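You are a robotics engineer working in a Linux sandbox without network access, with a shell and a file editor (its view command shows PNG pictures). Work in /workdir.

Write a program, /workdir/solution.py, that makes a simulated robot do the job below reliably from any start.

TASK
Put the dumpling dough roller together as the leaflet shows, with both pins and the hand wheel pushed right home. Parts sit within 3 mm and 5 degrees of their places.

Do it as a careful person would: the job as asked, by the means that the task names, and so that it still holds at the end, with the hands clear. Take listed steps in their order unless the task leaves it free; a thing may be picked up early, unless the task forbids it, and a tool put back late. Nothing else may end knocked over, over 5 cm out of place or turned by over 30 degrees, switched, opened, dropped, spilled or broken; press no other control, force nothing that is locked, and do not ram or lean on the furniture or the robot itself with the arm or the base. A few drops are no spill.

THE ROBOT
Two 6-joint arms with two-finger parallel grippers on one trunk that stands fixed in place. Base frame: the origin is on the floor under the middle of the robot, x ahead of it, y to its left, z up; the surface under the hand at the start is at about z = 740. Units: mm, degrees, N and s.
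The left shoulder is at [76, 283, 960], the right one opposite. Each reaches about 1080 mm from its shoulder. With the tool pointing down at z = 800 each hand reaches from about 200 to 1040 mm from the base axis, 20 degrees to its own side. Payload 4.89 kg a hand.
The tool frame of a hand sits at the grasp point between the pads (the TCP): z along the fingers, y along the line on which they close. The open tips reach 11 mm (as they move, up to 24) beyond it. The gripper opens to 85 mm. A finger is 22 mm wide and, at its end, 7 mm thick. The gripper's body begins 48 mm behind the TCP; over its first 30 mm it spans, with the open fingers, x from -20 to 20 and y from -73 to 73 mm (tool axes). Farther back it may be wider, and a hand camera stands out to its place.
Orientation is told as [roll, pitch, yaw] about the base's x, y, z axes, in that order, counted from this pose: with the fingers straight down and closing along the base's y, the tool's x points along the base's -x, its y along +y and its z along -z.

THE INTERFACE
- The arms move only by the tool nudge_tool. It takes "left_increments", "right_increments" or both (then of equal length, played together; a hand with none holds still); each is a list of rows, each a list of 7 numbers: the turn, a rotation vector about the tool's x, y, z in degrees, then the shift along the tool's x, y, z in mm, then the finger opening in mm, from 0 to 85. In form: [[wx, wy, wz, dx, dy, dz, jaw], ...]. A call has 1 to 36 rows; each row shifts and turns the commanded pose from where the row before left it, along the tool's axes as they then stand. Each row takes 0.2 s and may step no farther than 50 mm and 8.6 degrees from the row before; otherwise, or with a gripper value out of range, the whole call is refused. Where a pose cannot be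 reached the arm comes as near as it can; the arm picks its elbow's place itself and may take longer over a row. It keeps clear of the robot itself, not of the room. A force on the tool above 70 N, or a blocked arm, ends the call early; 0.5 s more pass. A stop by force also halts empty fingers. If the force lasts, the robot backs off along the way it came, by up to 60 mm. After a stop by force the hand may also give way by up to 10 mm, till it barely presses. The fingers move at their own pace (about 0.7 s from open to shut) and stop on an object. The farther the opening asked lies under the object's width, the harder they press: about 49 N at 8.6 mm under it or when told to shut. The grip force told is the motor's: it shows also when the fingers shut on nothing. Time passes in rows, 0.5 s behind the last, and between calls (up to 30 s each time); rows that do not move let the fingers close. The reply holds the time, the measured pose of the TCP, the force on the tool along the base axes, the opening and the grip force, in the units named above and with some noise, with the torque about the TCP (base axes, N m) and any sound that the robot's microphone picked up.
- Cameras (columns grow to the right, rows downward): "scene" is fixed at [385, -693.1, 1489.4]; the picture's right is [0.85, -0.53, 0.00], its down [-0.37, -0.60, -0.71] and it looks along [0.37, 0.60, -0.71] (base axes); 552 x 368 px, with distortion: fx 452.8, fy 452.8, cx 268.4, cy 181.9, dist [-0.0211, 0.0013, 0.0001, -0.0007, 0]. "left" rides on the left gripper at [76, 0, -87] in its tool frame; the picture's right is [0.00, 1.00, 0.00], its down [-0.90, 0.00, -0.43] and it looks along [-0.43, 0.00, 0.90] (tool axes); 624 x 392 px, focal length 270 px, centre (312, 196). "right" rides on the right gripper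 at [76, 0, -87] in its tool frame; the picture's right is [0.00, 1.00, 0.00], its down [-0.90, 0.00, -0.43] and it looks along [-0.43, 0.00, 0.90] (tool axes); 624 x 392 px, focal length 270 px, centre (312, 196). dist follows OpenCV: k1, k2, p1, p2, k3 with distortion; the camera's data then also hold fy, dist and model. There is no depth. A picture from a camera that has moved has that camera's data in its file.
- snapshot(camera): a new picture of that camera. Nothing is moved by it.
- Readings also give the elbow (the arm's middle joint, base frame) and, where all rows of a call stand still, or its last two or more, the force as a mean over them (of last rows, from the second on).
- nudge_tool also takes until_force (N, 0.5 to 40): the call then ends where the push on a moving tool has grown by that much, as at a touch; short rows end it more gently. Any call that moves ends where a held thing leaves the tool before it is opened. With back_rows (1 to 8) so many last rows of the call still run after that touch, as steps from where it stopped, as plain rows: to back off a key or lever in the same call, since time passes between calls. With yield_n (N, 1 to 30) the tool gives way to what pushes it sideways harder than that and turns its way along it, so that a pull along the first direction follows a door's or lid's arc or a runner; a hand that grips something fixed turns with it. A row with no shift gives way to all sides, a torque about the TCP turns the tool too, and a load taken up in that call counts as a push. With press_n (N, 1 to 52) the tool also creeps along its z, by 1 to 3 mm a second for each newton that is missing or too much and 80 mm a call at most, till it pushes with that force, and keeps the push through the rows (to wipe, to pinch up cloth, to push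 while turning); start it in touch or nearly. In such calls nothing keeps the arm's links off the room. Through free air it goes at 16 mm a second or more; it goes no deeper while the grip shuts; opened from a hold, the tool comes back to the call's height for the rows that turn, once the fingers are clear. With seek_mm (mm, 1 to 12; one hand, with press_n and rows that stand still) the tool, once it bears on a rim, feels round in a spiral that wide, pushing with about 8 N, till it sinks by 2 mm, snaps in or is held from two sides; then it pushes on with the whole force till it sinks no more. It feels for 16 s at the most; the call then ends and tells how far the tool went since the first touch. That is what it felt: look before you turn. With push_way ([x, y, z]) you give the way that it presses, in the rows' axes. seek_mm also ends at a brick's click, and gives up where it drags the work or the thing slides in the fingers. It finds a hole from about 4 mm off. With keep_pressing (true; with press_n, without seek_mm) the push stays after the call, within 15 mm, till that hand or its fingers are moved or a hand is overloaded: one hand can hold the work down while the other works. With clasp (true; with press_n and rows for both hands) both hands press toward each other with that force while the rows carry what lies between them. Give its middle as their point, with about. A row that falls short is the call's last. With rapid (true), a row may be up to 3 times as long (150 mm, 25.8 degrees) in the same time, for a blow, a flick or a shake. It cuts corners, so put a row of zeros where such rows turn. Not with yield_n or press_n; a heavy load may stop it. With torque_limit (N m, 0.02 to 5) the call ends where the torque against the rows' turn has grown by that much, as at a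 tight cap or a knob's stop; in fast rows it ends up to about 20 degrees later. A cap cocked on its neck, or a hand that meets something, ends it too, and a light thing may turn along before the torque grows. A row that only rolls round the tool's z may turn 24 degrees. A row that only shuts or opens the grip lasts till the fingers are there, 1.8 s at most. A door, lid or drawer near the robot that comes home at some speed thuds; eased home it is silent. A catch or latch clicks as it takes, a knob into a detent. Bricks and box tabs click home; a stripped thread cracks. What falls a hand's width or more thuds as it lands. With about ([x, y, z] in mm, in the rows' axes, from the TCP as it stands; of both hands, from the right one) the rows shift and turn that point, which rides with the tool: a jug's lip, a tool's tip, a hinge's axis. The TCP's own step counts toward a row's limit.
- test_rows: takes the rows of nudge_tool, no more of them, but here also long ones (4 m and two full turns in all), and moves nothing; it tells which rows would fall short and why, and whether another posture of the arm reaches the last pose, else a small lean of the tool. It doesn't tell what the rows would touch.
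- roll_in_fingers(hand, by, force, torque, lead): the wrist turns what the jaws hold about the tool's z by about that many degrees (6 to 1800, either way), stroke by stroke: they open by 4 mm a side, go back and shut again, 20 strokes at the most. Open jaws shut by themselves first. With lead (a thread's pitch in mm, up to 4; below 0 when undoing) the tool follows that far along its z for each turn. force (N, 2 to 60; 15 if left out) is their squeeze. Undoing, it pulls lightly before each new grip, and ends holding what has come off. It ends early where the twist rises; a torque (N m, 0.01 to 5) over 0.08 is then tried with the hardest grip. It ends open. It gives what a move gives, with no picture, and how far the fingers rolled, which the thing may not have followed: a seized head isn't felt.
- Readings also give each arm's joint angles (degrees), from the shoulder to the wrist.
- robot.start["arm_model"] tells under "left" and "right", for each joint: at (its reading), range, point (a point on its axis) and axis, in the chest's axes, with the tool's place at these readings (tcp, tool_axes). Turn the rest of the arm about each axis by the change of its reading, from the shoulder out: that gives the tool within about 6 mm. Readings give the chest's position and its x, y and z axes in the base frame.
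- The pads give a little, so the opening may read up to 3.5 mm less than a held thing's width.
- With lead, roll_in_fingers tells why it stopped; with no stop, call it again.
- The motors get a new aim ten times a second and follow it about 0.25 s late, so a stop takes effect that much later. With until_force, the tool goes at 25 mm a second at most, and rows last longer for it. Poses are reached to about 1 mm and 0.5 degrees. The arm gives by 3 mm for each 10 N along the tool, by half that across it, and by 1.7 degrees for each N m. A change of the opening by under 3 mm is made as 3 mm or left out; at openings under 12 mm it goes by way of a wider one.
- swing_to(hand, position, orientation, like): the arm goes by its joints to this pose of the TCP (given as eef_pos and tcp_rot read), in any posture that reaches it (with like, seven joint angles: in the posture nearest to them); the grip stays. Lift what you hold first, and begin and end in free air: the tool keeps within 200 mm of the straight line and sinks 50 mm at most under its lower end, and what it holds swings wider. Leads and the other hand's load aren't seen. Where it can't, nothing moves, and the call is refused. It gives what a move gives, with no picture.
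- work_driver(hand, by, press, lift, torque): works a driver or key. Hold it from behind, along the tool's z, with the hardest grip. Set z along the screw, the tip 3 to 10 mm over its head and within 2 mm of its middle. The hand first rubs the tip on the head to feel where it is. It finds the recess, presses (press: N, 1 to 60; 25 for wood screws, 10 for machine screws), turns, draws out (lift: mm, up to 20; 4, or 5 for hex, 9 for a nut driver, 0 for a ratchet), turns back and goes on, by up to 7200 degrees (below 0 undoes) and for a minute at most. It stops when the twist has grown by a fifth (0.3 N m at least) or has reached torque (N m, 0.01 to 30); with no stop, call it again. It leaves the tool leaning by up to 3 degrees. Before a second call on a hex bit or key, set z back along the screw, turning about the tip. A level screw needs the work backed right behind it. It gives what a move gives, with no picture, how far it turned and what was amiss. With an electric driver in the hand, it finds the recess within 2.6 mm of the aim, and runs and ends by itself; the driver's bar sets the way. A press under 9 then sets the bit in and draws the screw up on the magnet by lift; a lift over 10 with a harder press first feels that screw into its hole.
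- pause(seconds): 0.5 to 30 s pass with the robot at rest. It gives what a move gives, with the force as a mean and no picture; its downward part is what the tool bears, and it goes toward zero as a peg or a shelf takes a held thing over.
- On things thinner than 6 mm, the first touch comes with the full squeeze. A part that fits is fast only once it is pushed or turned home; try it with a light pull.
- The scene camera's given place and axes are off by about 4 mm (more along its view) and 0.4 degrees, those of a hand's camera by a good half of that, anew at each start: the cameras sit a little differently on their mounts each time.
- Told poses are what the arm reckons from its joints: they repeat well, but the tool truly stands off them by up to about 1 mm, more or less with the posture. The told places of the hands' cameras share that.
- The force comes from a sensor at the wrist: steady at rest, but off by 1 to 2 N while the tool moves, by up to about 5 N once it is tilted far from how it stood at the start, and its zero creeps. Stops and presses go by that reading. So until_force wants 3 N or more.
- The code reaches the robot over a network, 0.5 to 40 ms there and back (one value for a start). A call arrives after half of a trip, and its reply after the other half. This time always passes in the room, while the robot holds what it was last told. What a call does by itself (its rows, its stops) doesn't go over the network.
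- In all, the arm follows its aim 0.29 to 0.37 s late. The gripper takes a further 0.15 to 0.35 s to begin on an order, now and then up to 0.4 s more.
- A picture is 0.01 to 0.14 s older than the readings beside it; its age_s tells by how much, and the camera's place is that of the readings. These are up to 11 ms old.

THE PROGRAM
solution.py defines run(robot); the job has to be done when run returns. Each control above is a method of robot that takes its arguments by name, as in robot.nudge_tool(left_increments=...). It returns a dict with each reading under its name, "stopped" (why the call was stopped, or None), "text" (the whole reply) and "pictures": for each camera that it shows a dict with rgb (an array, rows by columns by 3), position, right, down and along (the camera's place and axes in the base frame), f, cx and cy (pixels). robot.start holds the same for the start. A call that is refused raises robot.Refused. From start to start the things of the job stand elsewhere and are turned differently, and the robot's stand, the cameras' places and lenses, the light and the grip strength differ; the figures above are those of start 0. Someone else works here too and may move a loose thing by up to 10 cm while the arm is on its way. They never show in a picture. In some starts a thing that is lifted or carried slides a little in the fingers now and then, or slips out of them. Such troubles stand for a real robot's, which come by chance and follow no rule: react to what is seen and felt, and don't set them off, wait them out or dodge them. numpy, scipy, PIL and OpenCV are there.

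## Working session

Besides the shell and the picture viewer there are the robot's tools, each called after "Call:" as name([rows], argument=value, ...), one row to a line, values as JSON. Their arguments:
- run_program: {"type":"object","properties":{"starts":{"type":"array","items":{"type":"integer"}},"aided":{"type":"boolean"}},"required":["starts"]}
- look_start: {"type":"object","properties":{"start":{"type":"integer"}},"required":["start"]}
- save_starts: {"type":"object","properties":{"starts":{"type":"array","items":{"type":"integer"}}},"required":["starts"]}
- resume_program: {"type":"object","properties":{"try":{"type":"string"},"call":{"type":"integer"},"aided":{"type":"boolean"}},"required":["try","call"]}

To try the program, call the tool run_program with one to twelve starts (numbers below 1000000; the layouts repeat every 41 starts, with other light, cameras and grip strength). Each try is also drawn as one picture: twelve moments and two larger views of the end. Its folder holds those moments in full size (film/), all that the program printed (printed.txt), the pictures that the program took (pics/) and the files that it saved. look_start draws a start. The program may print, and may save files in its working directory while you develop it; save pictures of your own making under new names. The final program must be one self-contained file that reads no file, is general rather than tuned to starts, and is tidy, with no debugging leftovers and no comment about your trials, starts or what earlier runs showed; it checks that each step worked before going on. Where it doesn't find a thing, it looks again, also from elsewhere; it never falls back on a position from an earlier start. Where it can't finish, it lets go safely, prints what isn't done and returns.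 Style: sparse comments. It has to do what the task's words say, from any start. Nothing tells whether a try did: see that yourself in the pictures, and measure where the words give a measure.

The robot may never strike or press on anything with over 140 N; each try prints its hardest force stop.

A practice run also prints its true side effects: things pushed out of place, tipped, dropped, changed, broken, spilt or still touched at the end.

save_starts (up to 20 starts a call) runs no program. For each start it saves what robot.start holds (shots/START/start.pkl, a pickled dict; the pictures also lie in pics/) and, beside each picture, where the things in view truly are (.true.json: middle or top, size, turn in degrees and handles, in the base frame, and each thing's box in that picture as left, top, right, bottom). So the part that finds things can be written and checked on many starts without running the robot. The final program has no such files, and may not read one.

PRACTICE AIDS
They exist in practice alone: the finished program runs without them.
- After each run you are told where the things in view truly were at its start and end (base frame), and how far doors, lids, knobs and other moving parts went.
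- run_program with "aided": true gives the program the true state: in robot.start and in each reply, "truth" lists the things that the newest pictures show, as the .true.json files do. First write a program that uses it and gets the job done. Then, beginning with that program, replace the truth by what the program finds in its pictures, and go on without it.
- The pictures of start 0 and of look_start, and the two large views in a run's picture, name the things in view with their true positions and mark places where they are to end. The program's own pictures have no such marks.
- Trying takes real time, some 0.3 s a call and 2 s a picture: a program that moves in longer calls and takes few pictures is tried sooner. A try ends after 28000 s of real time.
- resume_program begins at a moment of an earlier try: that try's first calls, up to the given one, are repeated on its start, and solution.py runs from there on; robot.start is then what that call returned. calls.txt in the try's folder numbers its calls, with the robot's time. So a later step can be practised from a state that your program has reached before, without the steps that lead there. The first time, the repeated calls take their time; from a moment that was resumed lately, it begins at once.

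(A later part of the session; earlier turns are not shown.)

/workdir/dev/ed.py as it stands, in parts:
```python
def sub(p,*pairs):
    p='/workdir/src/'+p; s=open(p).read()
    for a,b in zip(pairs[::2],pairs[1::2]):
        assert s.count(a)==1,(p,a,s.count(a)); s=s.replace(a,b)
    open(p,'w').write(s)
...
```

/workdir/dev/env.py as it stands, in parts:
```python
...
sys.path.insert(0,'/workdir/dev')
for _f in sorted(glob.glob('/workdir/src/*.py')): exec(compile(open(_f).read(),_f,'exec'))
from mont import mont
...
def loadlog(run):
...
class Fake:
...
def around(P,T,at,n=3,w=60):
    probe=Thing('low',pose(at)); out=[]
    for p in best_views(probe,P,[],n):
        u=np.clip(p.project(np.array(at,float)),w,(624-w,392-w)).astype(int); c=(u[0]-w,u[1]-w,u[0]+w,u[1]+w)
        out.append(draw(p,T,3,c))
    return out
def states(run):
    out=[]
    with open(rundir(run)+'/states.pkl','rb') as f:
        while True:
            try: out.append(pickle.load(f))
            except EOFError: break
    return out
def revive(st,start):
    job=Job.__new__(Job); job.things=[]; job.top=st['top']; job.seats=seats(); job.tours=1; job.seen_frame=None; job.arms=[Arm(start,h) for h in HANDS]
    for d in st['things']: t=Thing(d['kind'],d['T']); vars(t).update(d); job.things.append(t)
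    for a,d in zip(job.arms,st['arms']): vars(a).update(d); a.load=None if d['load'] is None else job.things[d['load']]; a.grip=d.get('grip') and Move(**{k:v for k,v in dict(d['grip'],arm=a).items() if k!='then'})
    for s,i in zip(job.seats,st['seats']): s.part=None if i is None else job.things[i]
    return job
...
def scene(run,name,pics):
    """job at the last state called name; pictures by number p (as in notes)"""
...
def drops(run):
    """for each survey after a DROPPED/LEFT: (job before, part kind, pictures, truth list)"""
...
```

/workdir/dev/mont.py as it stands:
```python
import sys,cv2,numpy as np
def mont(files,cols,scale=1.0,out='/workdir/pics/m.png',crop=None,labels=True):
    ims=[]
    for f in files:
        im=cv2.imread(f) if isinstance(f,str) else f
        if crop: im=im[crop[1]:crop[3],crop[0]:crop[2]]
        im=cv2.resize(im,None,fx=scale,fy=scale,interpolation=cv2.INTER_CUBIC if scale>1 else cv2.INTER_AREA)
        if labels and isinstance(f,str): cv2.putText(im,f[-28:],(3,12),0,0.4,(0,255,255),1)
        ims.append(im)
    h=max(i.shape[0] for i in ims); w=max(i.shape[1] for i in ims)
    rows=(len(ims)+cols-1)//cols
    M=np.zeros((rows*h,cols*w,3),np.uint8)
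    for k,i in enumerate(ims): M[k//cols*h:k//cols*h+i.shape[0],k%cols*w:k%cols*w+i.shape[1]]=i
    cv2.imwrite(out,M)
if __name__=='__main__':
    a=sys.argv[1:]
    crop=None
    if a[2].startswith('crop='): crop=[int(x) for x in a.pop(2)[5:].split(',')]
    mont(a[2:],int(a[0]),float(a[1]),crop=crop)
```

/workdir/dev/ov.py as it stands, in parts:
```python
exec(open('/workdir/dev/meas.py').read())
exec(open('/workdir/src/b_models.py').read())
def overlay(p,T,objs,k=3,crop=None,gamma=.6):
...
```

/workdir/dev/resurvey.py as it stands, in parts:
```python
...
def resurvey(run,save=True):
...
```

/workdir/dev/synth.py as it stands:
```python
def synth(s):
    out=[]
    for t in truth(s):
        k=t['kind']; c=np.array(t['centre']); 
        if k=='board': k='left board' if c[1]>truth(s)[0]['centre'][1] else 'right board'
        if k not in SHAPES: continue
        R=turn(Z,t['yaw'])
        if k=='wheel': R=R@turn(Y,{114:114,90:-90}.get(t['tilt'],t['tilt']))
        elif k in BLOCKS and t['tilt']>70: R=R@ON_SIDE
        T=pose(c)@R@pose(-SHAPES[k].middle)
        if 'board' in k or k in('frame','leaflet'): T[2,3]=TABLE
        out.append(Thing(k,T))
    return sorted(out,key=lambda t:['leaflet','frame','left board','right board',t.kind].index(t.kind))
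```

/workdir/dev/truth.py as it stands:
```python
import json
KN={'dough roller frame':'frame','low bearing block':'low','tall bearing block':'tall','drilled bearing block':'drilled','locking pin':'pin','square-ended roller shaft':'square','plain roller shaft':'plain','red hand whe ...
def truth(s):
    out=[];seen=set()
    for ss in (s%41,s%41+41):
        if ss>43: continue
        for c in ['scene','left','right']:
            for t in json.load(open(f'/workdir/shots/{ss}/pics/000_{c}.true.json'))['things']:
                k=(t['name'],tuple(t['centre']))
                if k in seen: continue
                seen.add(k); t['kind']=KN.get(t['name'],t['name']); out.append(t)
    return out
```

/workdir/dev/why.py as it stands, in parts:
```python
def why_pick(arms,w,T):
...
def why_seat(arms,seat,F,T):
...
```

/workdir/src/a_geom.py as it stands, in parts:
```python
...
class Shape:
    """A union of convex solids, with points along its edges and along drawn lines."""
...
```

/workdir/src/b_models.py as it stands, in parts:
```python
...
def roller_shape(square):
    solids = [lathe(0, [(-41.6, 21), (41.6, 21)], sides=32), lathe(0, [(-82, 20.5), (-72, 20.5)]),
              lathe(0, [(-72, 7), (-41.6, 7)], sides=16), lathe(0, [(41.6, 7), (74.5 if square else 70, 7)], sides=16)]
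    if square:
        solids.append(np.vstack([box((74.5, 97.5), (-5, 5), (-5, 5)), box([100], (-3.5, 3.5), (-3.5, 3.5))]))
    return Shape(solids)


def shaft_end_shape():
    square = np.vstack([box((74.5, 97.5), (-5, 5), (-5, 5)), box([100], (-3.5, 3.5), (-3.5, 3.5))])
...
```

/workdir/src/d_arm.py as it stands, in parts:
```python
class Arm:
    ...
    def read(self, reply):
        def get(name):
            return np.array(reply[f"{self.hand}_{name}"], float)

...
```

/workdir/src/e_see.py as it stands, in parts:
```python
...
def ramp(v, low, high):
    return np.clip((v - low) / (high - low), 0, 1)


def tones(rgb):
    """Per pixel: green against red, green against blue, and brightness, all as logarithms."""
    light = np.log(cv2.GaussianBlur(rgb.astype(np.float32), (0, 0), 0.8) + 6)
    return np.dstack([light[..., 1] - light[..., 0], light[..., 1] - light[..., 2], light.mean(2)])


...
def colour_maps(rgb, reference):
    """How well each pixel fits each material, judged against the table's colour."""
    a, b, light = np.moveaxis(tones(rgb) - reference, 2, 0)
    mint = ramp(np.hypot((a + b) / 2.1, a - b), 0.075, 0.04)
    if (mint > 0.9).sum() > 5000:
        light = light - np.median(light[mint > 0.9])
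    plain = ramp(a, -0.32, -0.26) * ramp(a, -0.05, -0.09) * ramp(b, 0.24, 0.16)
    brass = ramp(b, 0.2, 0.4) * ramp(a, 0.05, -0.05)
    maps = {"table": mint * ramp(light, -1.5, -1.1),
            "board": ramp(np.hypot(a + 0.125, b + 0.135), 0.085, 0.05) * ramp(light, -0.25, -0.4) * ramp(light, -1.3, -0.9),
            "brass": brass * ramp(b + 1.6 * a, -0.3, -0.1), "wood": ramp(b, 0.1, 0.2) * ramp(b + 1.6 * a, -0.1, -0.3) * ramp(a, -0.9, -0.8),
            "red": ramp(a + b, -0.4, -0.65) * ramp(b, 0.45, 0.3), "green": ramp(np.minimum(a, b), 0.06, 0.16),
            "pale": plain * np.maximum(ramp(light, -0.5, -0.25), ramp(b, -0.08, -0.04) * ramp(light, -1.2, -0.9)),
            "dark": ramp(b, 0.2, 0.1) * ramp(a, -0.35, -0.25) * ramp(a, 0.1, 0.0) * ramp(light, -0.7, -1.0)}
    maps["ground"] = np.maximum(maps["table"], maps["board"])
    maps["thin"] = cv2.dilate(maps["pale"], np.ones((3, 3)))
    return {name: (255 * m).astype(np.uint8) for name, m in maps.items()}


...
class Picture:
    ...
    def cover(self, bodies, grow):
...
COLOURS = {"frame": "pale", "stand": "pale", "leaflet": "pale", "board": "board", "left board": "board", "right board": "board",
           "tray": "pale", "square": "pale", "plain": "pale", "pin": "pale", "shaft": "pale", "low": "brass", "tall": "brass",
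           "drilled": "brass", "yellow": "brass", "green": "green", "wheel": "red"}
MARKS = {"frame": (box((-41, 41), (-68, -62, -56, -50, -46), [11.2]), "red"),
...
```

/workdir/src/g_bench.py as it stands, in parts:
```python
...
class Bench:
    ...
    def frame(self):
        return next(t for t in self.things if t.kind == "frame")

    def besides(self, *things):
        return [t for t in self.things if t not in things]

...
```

View /workdir/pics/m.png

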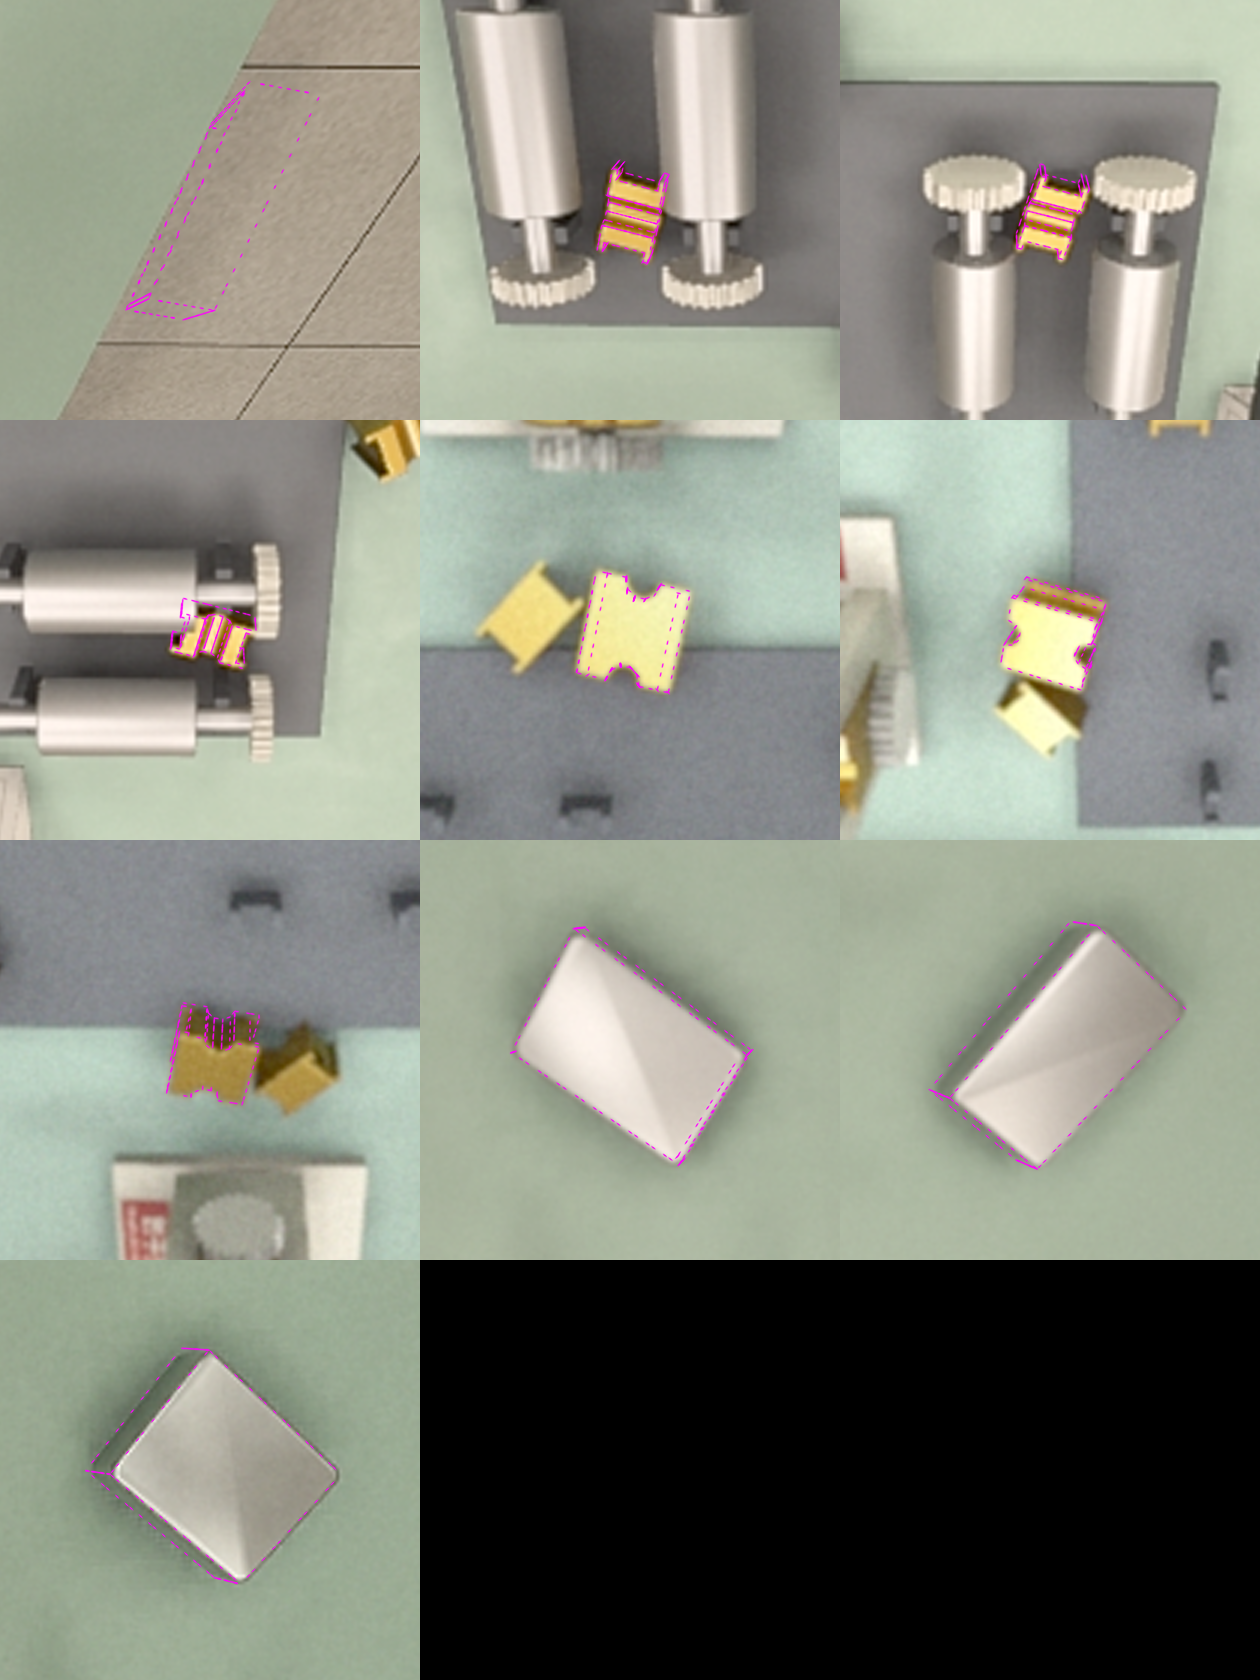

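```bash
cd /workdir && cat dev/why.py; cat dev/dry.py | head -70; cat > /tmp/v9.py <<'E'
exec(open('/workdir/dev/env.py').read())
run='028_start19'
(si,pp,l),=drops(run)
job,P=scene(run,si,pp)
ims=around(P,[job.frame],(735,-29,794),6,70)
mont(ims,3)
E
python3 /tmp/v9.py; python3 -c "import mujoco" 2>&1 | tail -1
```

```text
def why_pick(arms,w,T):
    G,W,C=grips(w.kind); T=[t for t in T if t is not w]
    print(w.kind,w.T[:3,3].round(),'x',w.T[:3,0].round(2),'z',w.T[:3,2].round(2),'near',[(t.kind,round(gap(w,t))) for t in T if gap(w,t)<40])
    for arm in arms:
        why=Counter(); good=[]
        for g,S in itertools.product(range(len(G)),pulls(w)):
            t=w.T@S@G[g]; h=hand_shape(W[g]+6); wd=W[g]+2*apart(t,w.T@G[g])[0]
            if t[2,2]>0.2: continue
            if apply(t,h.corners)[:,2].min()<TABLE+.7: r='table'
            elif not np.isfinite(arm.chain.strain(t)+arm.chain.strain(t@shift(z=-BACK_OFF))): r='reach'
            elif not arm_has_room(arm,t,T): r='arm'
            elif not arm_has_room(arm,moved(t,30*Z),T): r='lift'
            elif not line_is_free(arm,t,t@shift(z=-30),wd+8,[w],.5): r='self'
            elif not check_pick(arm,w,t,wd,T): r=next((x.kind for x in T if not line_is_free(arm,t,t@shift(z=-BACK_OFF),wd+6,[x],.7)),'?')
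            else: r='ok'; good.append((round(angle(t[:3,2],-Z)),int(W[g])))
            why[r]+=1
        print('  ',arm.hand,dict(why),sorted(set(good))[:6])
def why_seat(arms,seat,F,T):
    G,W,C=grips(seat.kind); way=F[:3,:3]@seat.way
    for arm in arms:
        why=Counter()
        for k,(S,_) in enumerate(ways_round(seat.kind)):
          home=F@seat.T@S; hover=moved(home,-seat.travel*way)
          for g in range(len(G)):
            t=home@G[g]
            if t[2,2]>0.2 or apply(t,hand_shape(W[g]).corners)[:,2].min()<TABLE+.7: continue
            if not np.isfinite(arm.chain.strain(t)+arm.chain.strain(hover@G[g])): r='reach'
            elif not has_room(SHAPES[seat.kind],hover,[x for x in T if not x.built and x.kind!='frame'],2): r='hover'
            elif not arm_has_room(arm,t,T) or not arm_has_room(arm,hover@G[g],T): r='arm'
            elif check_seat(arm,seat,home,way,G[g],W[g],T): r='ok'
            else: r=next((x.kind for x in T if not line_is_free(arm,moved(t,-seat.shorts[-1]*way),hover@G[g],W[g]+5,[x],1.2)),'back')
            why[r]+=1
        print('  seat',arm.hand,dict(why))
def at_seat(s,n):
    T,top=layout(s); F=T[1].T
    for seat in seats()[:n]:
        p=min([t for t in T if t.kind==seat.kind and not t.built],key=lambda t:abs(t.T[2,3]-760)+angle(t.T[:3,2],Z)); p.T=F@seat.T; p.built=True
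    ps=[t for t in T if t.kind==seats()[n].kind and not t.built]
    for p in ps: upright(p)
    return T,F,ps,top
if __name__=='__main__':
    import sys; __name__='x'; exec(open('/workdir/dev/dry.py').read())
    arms=[Arm(Fake(loadlog('012_start0')[0][2]),h) for h in HANDS]
    for a in sys.argv[1:]:
        s,n=map(int,a.split(':')); T,F,ps,top=at_seat(s,n); print('##',s,seats()[n].name,untwist(F)[[0,1,5]].round())
        for p in ps: why_pick(arms,p,T)
        why_seat(arms,seats()[n],F,[t for t in T if t not in ps])
"""python3 dev/dry.py [-v] layouts...: the job without physics or pictures"""
exec(open('/workdir/dev/env.py').read()); exec(open('/workdir/dev/synth.py').read())
V='-v' in sys.argv; LOG=[]
_note=note
def note(*a):
    if V: _note(*a)
    if str(a[0]).strip() in('TROUBLE','GAVE UP'): LOG.append(f'{CUR[0]}: {a[1]}')

    if a[0]=='awkward' and a[1].max()>7: LOG.append(str(a[1].round()))
    if a[0]=='  options': LOG.append(' '.join(str(np.round(x)) for x in a[1:]))
    if a[0]=='  push' and 'hand' not in CUR[0]: LOG.append(f'push {CUR[0]}')
    if len(a)>4 and str(a[4])=='short' and not a[0].startswith(' ') and (a[1]>4): LOG.append(f'{CUR[0]} {a[1]:.1f} {a[2]}')
CUR=['']; CH=['']; evidence=lambda *a: 0
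def keep(job,name): CUR[0]=name.replace(' block','').replace(' on the','').replace(' side','')
START=Fake(loadlog('012_start0')[0][2]).start
def layout(s):
    fs=sorted(glob.glob('/workdir/dev/worlds/%d.pkl'%s))
    if fs:
        th,top=pickle.load(open(fs[0],'rb')); return [Thing(*t) for t in th],top
    T=synth(s); F=T[0]; B=[t for t in T if 'board' in t.kind]
    lb=[t for t in B if t.kind=='left board']; rb=[t for t in B if t.kind=='right board']
    if not lb: lb=[Thing('left board',moved(rb[0].T,(0,590,0)))]; T+=lb
    if not rb: T.append(Thing('right board',moved(lb[0].T,(0,-590,0))))
    x,y=lb[0].T[:2,3]-(0,295)
    T.insert(0,Thing('leaflet',shift(x+278,y,TABLE)@turn(Z,-90)))
    return T,np.array([(x-435,y-725),(x+380,y-725),(x+380,y+725),(x-435,y+725)])
class Sim:
    Refused=RuntimeError
    def __init__(s):
        s.start=START; s.stop=None; s.rows=0
    def test_rows(s,**kw): return {'text':''}
    def nudge_tool(s,until_force=None,**kw):
        hand='left' if 'left_increments' in kw else 'right'; arm=s.job.arms[HANDS.index(hand)]; T=arm.pose; w=arm.width; st=None
        for r in kw[hand+'_increments']:
            s.rows+=1
            assert np.linalg.norm(r[:3])<=8.6 and np.linalg.norm(r[3:6])<=50 and 0<=r[6]<=85,r
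            T=T@twist(np.roll(r[:6],3)); w=max(r[6],s.width if arm.load or s.picking and (apart(T,s.picking)[0]<3 or s.part is s.job.frame) else 0)
            if until_force and arm.load and s.stop is not None:
                over=((T@arm.hold)[:3,3]-s.stop[0][:3,3])@s.stop[1]
                if over>0: T=moved(T,-over*s.stop[1]); st='force'
            if not np.isfinite(arm.chain.strain(T)): LOG.append(f'{CUR[0]}: out of reach {T[:3,3].round()}'); 
            for t in s.job.things+s.job.other(arm).bodies():
                if t is arm.load or t is s.part: continue
                d=nearest(hand_shape(w),T,t,0.)
                if arm.load and not until_force and not s.seating: d=min(d,nearest(arm.load.shape,T@arm.hold,t,0.)+2)
                if d<-0.5 and not (until_force and not arm.load): LOG.append(f'{CUR[0]}: HIT {t.kind} {d:.0f}')
            if st: break
        rep={'stopped':st,'text':''}
        rep.update({hand+'_eef_pos':T[:3,3],hand+'_tcp_rot':Rotation.from_matrix((T@inv(DOWN))[:3,:3]).as_euler('xyz',degrees=True),hand+'_wrist_force':np.zeros(3),hand+'_width':w})
        return rep
class Dry(Job):
    def look(s,arm):
        if arm.load: arm.load.T=arm.pose@arm.hold
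        return Thing('low',arm.pose@CAMERA)
    def sight(s,thing,*a): return 1.
    true=None
    def measure(s,part,*a):
        if s.true is not None: part.T=s.true
        s.seen_frame=s.frame.T; return 1.
    def survey(s): pass
    def pick(s,move,part):
        R.width=move.width; R.picking=None; R.part=part; R.seating=True
        class P:
            def __bool__(_): return True
        R.picking=Pose(part.T@move.pull@move.G); 
        try: Job.pick(s,move,part)
        finally: R.picking=None; R.seating=False
    def drag_frame(s,arm,tools):
        R.width=POSTS_WIDTH; R.part=s.frame; R.picking=Pose(tools[0]); LOG.append('drag '+arm.hand)
        try: Job.drag_frame(s,arm,tools)
```

View /workdir/pics/m.png

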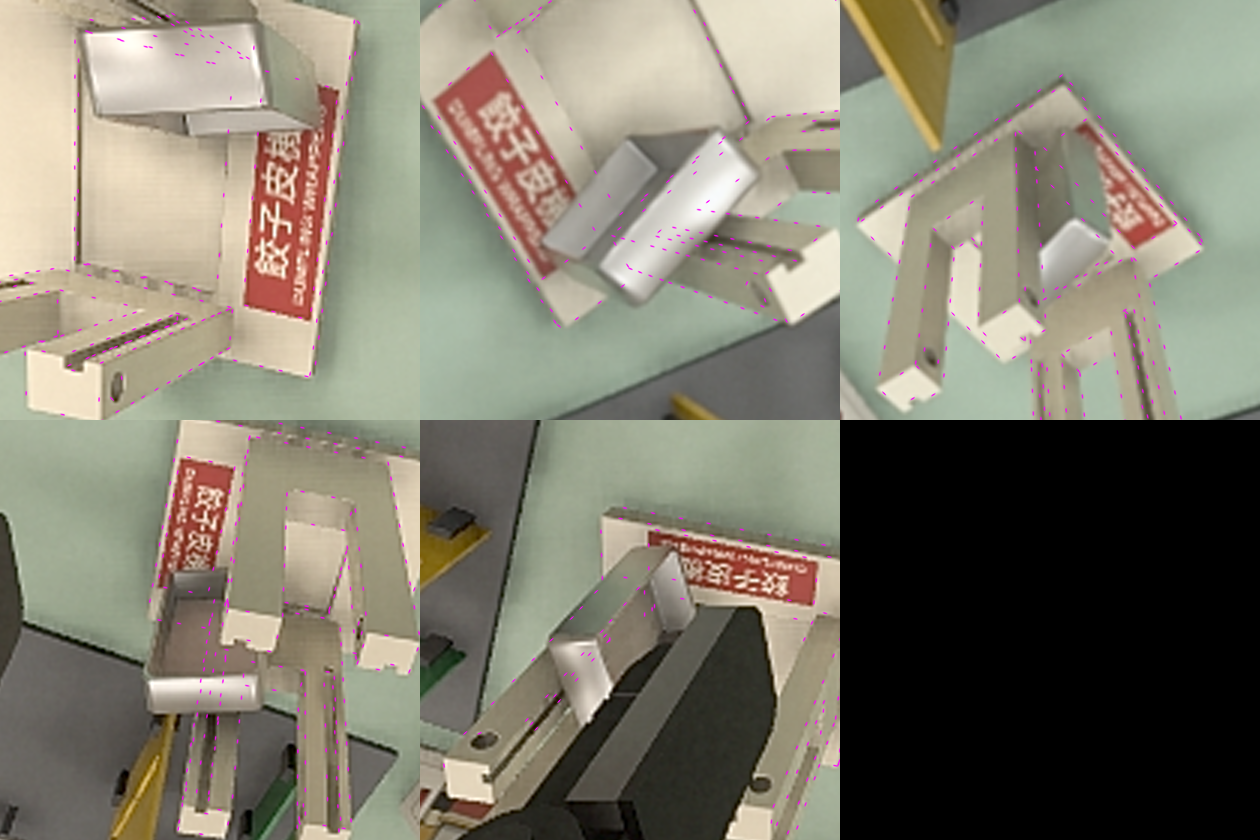

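```bash
cd /workdir && cat > /tmp/v10.py <<'E'
exec(open('/workdir/dev/env.py').read())
for d in sorted(glob.glob('/workdir/runs/02[1-6]_*')):
    run=d.split('/')[-1]
    try: S=states(run); L=loadlog(run)
    except Exception as e: continue
    lines=open(d+'/notes.txt').read().split('\n')
    for i,(n,kw,rep) in enumerate(L):
        if 'left the tool' in rep.get('text',''):
            h='left' if 'left_increments' in kw else 'right'
            st=[s for s in S if s['call']<=i][-1]
            F=[t for t in st['things'] if t['kind']=='frame'][0]['T']
            p=np.array(rep[h+'_eef_pos'])
            nxt=[s for s in S if s['call']>i+20][:1]
            print(run,i,st['name'][:22].ljust(22),'tcp',p.round(),'from frame',np.linalg.norm(p[:2]-F[:2,3]).round())
E
python3 /tmp/v10.py
```

```text
021_start0 60 low block on the gear  tcp [634. 369. 973.] from frame 337.0
021_start0 256 pin on the gear side   tcp [ 577. -317.  966.] from frame 404.0
021_start0 335 green plate            tcp [ 779.   19. 1051.] from frame 47.0Traceback (most recent call last):
  File "/tmp/v10.py", line 10, in <module>
    st=[s for s in S if s['call']<=i][-1]
       ~~~~~~~~~~~~~~~~~~~~~~~~~~~~~~^^^^
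IndexError: list index out of range
```

```bash
cd /workdir && sed -i "s/st=\[s for s in S if s\['call'\]<=i\]\[-1\]/st=([S[0]]+[s for s in S if s['call']<=i])[-1]/" /tmp/v10.py && python3 /tmp/v10.py; cat > /tmp/v11.py <<'E'
__name__='x'; exec(open('/workdir/dev/env.py').read()); exec(open('/workdir/dev/why.py').read())
for run in sys.argv[1:]:
    S=states(run); L=loadlog(run); job=revive(S[-1],Fake(L[0][2]))
    seat=next(s for s in job.seats if not s.part)
    part=[t for t in job.things if t.kind==seat.kind and not t.built][-1]
    why_pick(job.arms,part,job.things); why_seat(job.arms,seat,job.frame.T,job.besides(part))
E
python3 /tmp/v11.py 028_start24 028_start26
```

```text
021_start0 60 low block on the gear  tcp [634. 369. 973.] from frame 337.0
021_start0 256 pin on the gear side   tcp [ 577. -317.  966.] from frame 404.0
021_start0 335 green plate            tcp [ 779.   19. 1051.] from frame 47.0
021_start10 76 flour tray             tcp [708. -97. 892.] from frame 52.0
021_start10 121 flour tray             tcp [721. -53. 891.] from frame 50.0
022_start1 59 low block on the gear  tcp [605. 449. 809.] from frame 405.0
022_start1 120 low block on the wheel tcp [526. 414. 962.] from frame 393.0
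022_start11 88 flour tray             tcp [ 540. -384.  935.] from frame 410.0
022_start11 336 drilled block on the w tcp [752. 114. 971.] from frame 200.0
022_start14 286 pin on the wheel side  tcp [ 657. -328.  957.] from frame 342.0
022_start14 420 hand wheel             tcp [ 641. -424. 1104.] from frame 437.0
022_start17 394 hand wheel             tcp [ 654.   51. 1018.] from frame 174.0
022_start2 271 pin on the gear side   tcp [ 715. -438. 1090.] from frame 478.0
022_start3 188 plain roller           tcp [ 557.  478. 1124.] from frame 564.0
022_start3 297 pin on the wheel side  tcp [ 566. -368.  959.] from frame 365.0
026_start28 412 drilled block on the w tcp [ 659.  138. 1003.] from frame 122.0
026_start30 335 hand wheel             tcp [ 933. -298.  828.] from frame 367.0
026_start37 256 drilled block on the w tcp [722. 110. 975.] from frame 202.0
026_start43 308 pin on the wheel side  tcp [ 587. -301.  960.] from frame 401.0
low [719. 449. 755.] x [ 0.97 -0.26  0.01] z [-0.02 -0.03  1.  ] near [('left board', 0), ('square', 6), ('plain', 5)]
   left {'table': 146, 'left board': 51, 'frame': 3, 'reach': 4, 'square': 12, 'plain': 6, 'arm': 4} []
   right {'table': 146, 'reach': 80} []
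  seat left {'reach': 84, 'frame': 92, 'ok': 44, 'arm': 12}
  seat right {'reach': 108, 'arm': 28, 'frame': 52, 'ok': 44}
tall [657. 105. 758.] x [-0.   -0.21  0.98] z [0.21 0.96 0.21] near [('frame', 21), ('left board', 1), ('drilled', 3)]
   left {'table': 165, 'arm': 13, 'drilled': 14, 'frame': 14, 'reach': 18, 'ok': 6} [(17, 44), (30, 44), (44, 44)]
   right {'table': 165, 'reach': 16, 'drilled': 6, 'frame': 18, 'arm': 12, 'ok': 13} [(17, 44), (30, 44), (44, 44), (58, 44)]
  seat left {'reach': 624, 'ok': 144, 'frame': 96}
  seat right {'reach': 544, 'ok': 144, 'frame': 160, 'arm': 16}
```

```bash
cd /workdir && cat > /tmp/v12.py <<'E'
exec(open('/workdir/dev/env.py').read())
ims=[]
for run in ['028_start19','028_start24','028_start26','028_start29','026_start43','026_start52','026_start64','026_start37']:
    job,P=scene(run,0,list(range(1,17)))
    out=[]
    for kinds in (['frame'],['tray'],['square','plain'],['pin']):
        v=[]
        for p in P:
            t=tones(cv2.imread(p.file)[...,::-1])-p.arm.tone
            m=cv2.erode(p.cover([(x.shape,x.T) for x in job.things if x.kind in kinds],0),np.ones((3,3)))&p.clear&~p.cover([(x.shape,x.T) for x in job.things if x.kind not in kinds and x.shape.radius<140 or x.kind=='frame' and 'frame' not in kinds],1)
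            v.append(t[(m>0)&(p.maps['pale']>128)])
        v=np.vstack(v); out.append(f'{kinds[0]} a{np.percentile(v[:,0],[10,50,90]).round(2)} b{np.percentile(v[:,1],[10,50,90]).round(2)}')
    print(run,' | '.join(out))
E
python3 /tmp/v12.py 2>&1 | sed 's/  */ /g; s/0\././g'
```

```text
028_start19 frame a[-.21 -.19 -.15] b[-.01 .03 .09] | tray a[-.16 -.15 -.13] b[-.12 -.11 -.08] | square a[-.18 -.15 -.12] b[-.12 -.07 -.01] | pin a[-.16 -.14 -.1 ] b[-.13 -.11 -.04]
028_start24 frame a[-.21 -.18 -.15] b[-.03 .02 .07] | tray a[-.16 -.15 -.14] b[-.12 -.11 -.09] | square a[-.16 -.15 -.13] b[-.12 -.09 -.03] | pin a[-.15 -.14 -.1 ] b[-.12 -.1 -.05]
028_start26 frame a[-.2 -.16 -.11] b[-.07 .01 .07] | tray a[-.17 -.14 -.11] b[-.13 -.1 -.05] | square a[-.17 -.15 -.12] b[-.1 -.08 -.02] | pin a[-.14 -.12 -.11] b[-.13 -.12 -.08]
028_start29 frame a[-.21 -.19 -.15] b[-.01 .02 .08] | tray a[-.17 -.15 -.13] b[-.14 -.11 -.06] | square a[-.17 -.15 -.13] b[-.12 -.08 -.02] | pin a[-.17 -.15 -.14] b[-.16 -.11 -.05]
026_start43 frame a[-.21 -.19 -.16] b[-. .02 .08] | tray a[-.16 -.15 -.13] b[-.12 -.11 -.09] | square a[-.18 -.16 -.13] b[-.11 -.09 -.02] | pin a[-.16 -.14 -.13] b[-.12 -.1 -.07]
026_start52 frame a[-.2 -.16 -.11] b[-.07 .02 .08] | tray a[-.16 -.13 -.08] b[-.19 -.11 -.08] | square a[-.16 -.13 -.1 ] b[-.16 -.07 -.01] | pin a[-.15 -.11 -.09] b[-.14 -.1 -.03]
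026_start64 frame a[-.2 -.18 -.14] b[-.03 .01 .08] | tray a[-.16 -.15 -.14] b[-.13 -.11 -.08] | square a[-.16 -.14 -.12] b[-.13 -.08 -.01] | pin a[-.16 -.15 -.14] b[-.12 -.11 -.08]
026_start37 frame a[-.21 -.19 -.15] b[-.01 .03 .09] | tray a[-.16 -.15 -.14] b[-.12 -.11 -.09] | square a[-.17 -.15 -.13] b[-.12 -.09 -.01] | pin a[-.15 -.13 -.1 ] b[-.12 -.1 -.05]
```

```bash
cd /workdir && cat dev/resurvey.py dev/truth.py | head -60; cat > /tmp/v13.py <<'E'
exec(open('/workdir/dev/env.py').read())
ims=[]
for run,si,pp in [('028_start19',1,[22]),('026_start52',0,[4]),('028_start26',0,[4]),('026_start43',0,[12])]:
    job,P=scene(run,si,pp); p=P[0]
    rgb=cv2.imread(p.file); a,b,l=np.moveaxis(tones(rgb[...,::-1])-p.arm.tone,2,0)
    st=p.maps['pale']*ramp(b-a,0.16,0.1)
    ims+=[rgb[:300],np.dstack([st,st,p.maps['pale']]).astype(np.uint8)[:300]]
mont(ims,2)
E
python3 /tmp/v13.py
```

```text
"""python3 dev/resurvey.py run...: the first survey again from the run's pictures, against the truth"""
exec(open('/workdir/dev/env.py').read())
def resurvey(run,save=True):
    s=int(run.split('start')[1]); L=loadlog(run); t0=time.time()
    job=Job(Fake(L[0][2])); arms,P=loadpics(run,arms=dict(zip(HANDS,job.arms)),last=18 if run<'013' else 16)
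    if run<'013': P=P[1:9]+P[10:]
    job.tour=lambda: P; global note; note=lambda *a: 0; job.survey(); out=[]
    for t in truth(s):
        c=[x for x in job.things if x.kind==t['kind']]
        if not c: out.append('MISSING '+t['kind']) if t['kind'] in SHAPES and t['kind']!='board' else 0; continue
        x=min(c,key=lambda x:np.linalg.norm(x.middle-t['centre'])); d=np.linalg.norm(x.middle-t['centre']); tilt=angle(x.T[:3,2],Z)
        if x.kind=='tall': tilt=min(tilt,180-tilt)
        if d>3.5 or x.kind in BLOCKS+('tray',) and abs(tilt-t['tilt'])>12 or x.score<.55: out.append(f"{x.kind} d{d:.0f} tilt {tilt:.0f}/{t['tilt']} s{x.score:.2f}")
    print(run,f'{time.time()-t0:.0f}s leaflet {job.things[0].score:.2f}',untwist(job.things[0].T)[[0,1,5]].round(),out,flush=True)
    if save and len(job.things)==18: pickle.dump(([(t.kind,t.T) for t in job.things],job.top),open(f'/workdir/dev/worlds/{s%41}.pkl','wb'))
    return job,P
if __name__=='__main__':
    for r in sys.argv[1:]: resurvey(r)
import json
KN={'dough roller frame':'frame','low bearing block':'low','tall bearing block':'tall','drilled bearing block':'drilled','locking pin':'pin','square-ended roller shaft':'square','plain roller shaft':'plain','red hand wheel':'wheel','flour tray':'tray','yellow guard plate':'yellow','green outlet plate':'green','grey parts board':'board'}
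def truth(s):
    out=[];seen=set()
    for ss in (s%41,s%41+41):
        if ss>43: continue
        for c in ['scene','left','right']:
            for t in json.load(open(f'/workdir/shots/{ss}/pics/000_{c}.true.json'))['things']:
                k=(t['name'],tuple(t['centre']))
                if k in seen: continue
                seen.add(k); t['kind']=KN.get(t['name'],t['name']); out.append(t)
    return out
```

View /workdir/pics/m.png

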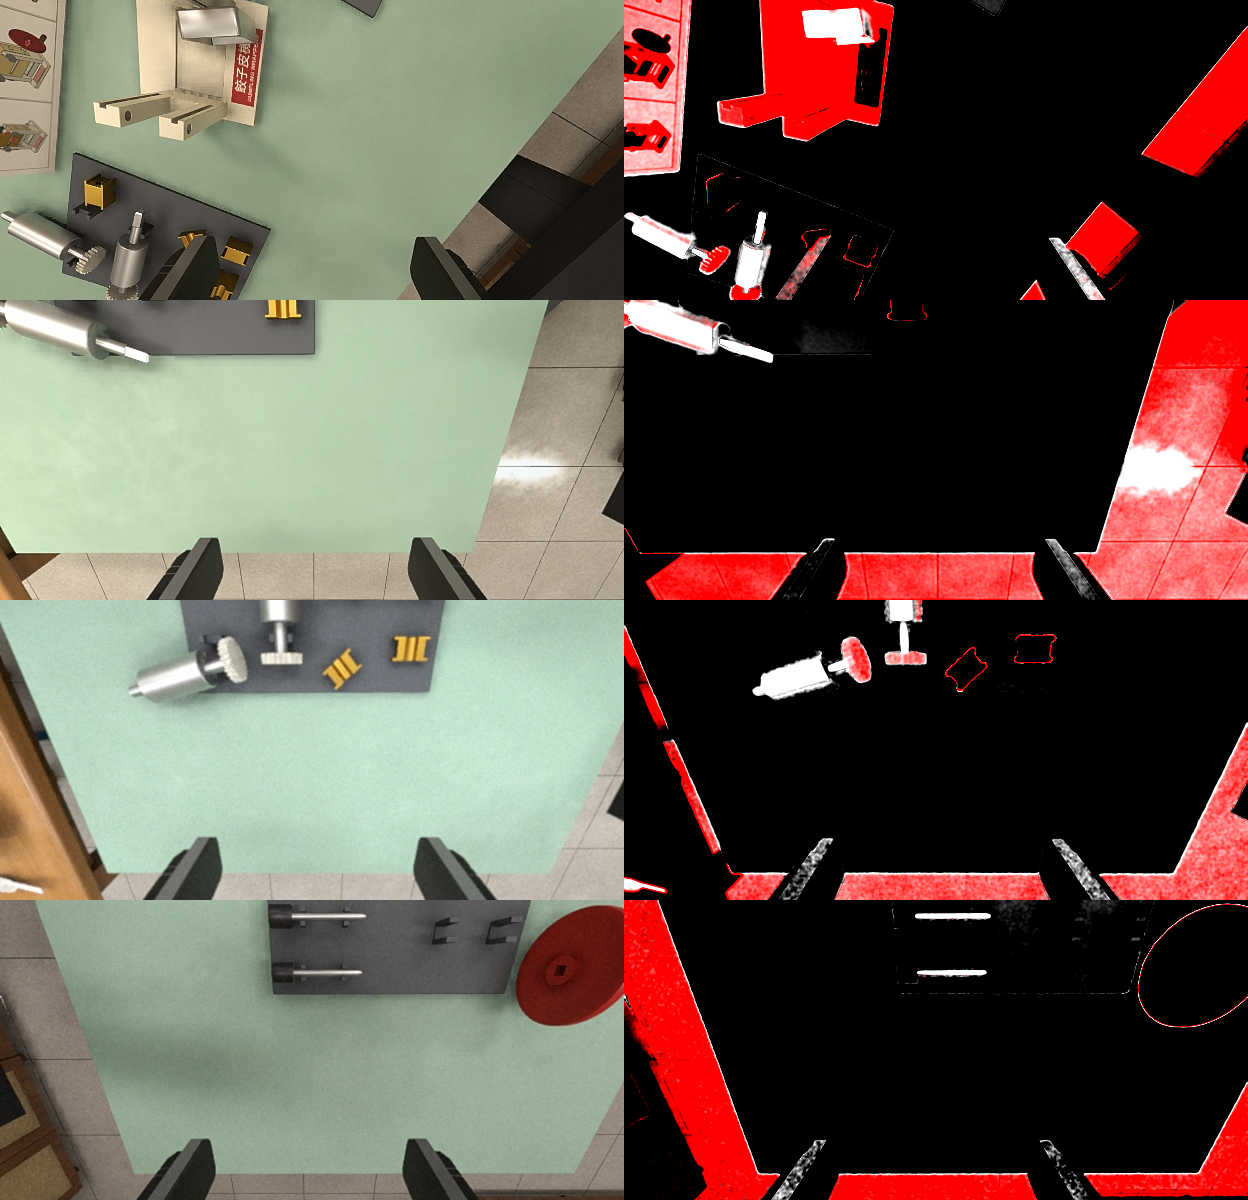

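```bash
cd /workdir && cat dev/ed.py && cp -r src /tmp/src_028 && python3 - <<'E'
exec(open('dev/ed.py').read())
sub('e_see.py','''    maps["thin"] = cv2.dilate(maps["pale"], np.ones((3, 3)))''','''    maps["steel"] = maps["pale"] * ramp(b - a, 0.17, 0.11)
    maps["thin"] = cv2.dilate(maps["steel"], np.ones((3, 3)))''',
'''"tray": "pale", "square": "pale", "plain": "pale", "pin": "pale", "shaft": "pale", "low": "brass", "tall": "brass",
           "drilled": "brass",''','''"tray": "steel", "square": "steel", "plain": "steel", "pin": "steel", "shaft": "pale", "low": "brass", "tall": "brass",
           "drilled": "brass",''')
sub('b_models.py','''    return Shape(solids)


def shaft_end''','''    shape = Shape(solids)
    shape.coloured = shape.points[:, 0] > -71
    return shape


def shaft_end''')
E
cat > /tmp/rs.py <<'E'
import sys
src=sys.argv[1]; sys.argv=sys.argv[:1]+sys.argv[2:]
__name__='x'
_s=open('/workdir/dev/env.py').read().replace('/workdir/src/',src+'/'); exec(_s)
exec(open('/workdir/dev/resurvey.py').read().replace("exec(open('/workdir/dev/env.py').read())",""))
for r in sys.argv[1:]:
    job,P=resurvey(r,False)
    print('    ',' '.join(f'{t.kind}{t.score:.2f}' for t in sorted(job.things,key=lambda t:t.kind) if t.kind in('tray','square','plain','pin')),[ (t.kind,t.rivals[:1]) for t in job.things if t.kind in('square','plain') and t.rivals and t.rivals[0][0]>t.score-.04],flush=True)
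E
R="012_start0 012_start1 012_start2 012_start9 012_start12 012_start13 012_start21 012_start35 018_start10 018_start11 018_start3 018_start34 018_start39 022_start14 022_start15 022_start17 022_start5 022_start6 023_start23 023_start4 023_start7 026_start18 026_start28 026_start30 026_start37 026_start43 026_start44 026_start52 028_start19 028_start24 028_start26 028_start29"
echo $R > /tmp/R; (python3 /tmp/rs.py /tmp/src_028 $R > /tmp/old.txt 2>&1 &) ; timeout 570 python3 /tmp/rs.py /workdir/src $R > /tmp/new.txt 2>&1; wc -l /tmp/old.txt /tmp/new.txt
```

```text
def sub(p,*pairs):
    p='/workdir/src/'+p; s=open(p).read()
    for a,b in zip(pairs[::2],pairs[1::2]):
        assert s.count(a)==1,(p,a,s.count(a)); s=s.replace(a,b)
    open(p,'w').write(s)
def swap(p,start,end,new):
    p='/workdir/src/'+p; s=open(p).read(); i=s.index(start); j=s.index(end,i) if end else len(s)
    open(p,'w').write(s[:i]+new+s[j:])
  38 /tmp/old.txt
  38 /tmp/new.txt
  76 total
```

```bash
cd /workdir && (python3 /tmp/rs.py /workdir/src $(cut -d' ' -f20- /tmp/R) >> /tmp/new.txt 2>&1 &); cat > /tmp/cmp.py <<'E'
import re,sys
def rd(f):
    L=open(f).read().split('\n'); return {a.split()[0]:(a.split('] ',1)[-1],b.strip()) for a,b in zip(L[::2],L[1::2])}
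o,n=rd('/tmp/old.txt'),rd('/tmp/new.txt')
for k in list(n)[int(sys.argv[1]):]:
    if k in o:
        so,sn=[[float(x) for x in re.findall(r'[a-z](\d\.\d\d)',v[k][1].split('[')[0])] for v in (o,n)]
        print(k,[round(100*(b-a)) for a,b in zip(so,sn)],len(so),len(sn),n[k][0] if n[k][0]!='[]' else '',('old '+o[k][0]) if o[k][0]!='[]' else '','['+n[k][1].split('[',1)[1].replace('np.float64','') if n[k][1][-2:]!='[]' else '')
E
python3 /tmp/cmp.py 0
```

```text
012_start0 [1, -1, -3, -4, 0] 5 5   
012_start1 [-1, -1, -3, -2, 0] 5 5   [('square', [((0.67), 'plain')])]
012_start2 [3, 0, -2, -4, 0] 5 5   [('square', [(0.67, 'plain')])]
012_start9 [0, 0, -2, -5, 0] 5 5   
012_start12 [0, 0, -2, -1, -3] 5 5   [('square', [((0.65), 'plain')])]
012_start13 [0, 0, -3, -4, 0] 5 5   
012_start21 [0, 2, -2, -3, 0] 5 5   
012_start35 [0, 0, -2, -3, 0] 5 5   
018_start10 [0, 0, -4, -3, -1] 5 5   [('square', [((0.65), 'plain')])]
018_start11 [-1, 0, -2, -2, 0] 5 5   
018_start3 [0, 1, -6, -1, 0] 5 5   
018_start34 [-1, 0, -1, -1, 1] 5 5 ['tray d1 tilt 1/0 s0.50'] old ['tray d1 tilt 1/0 s0.49'] [('square', [((0.66), 'plain')])]
018_start39 [-2, 0, -2, -3, 0] 5 5   
022_start14 [0, 1, -6, -4, 0] 5 5 ['low d193 tilt 2/12 s0.75'] old ['low d193 tilt 2/12 s0.75'] [('square', [((0.63), 'plain')])]
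022_start15 [0, -1, -2, -2, 0] 5 5   [('square', [((0.68), 'plain')])]
022_start17 [0, 0, -3, -2, 1] 5 5   
022_start5 [-2, 0, -3, -3, 0] 5 5   [('square', [((0.6), 'plain')])]
022_start6 [-1, 0, -1, -2, 2] 5 5   [('square', [((0.69), 'plain')])]
023_start23 [-3, 0, 0, -2, -1] 5 5   
```

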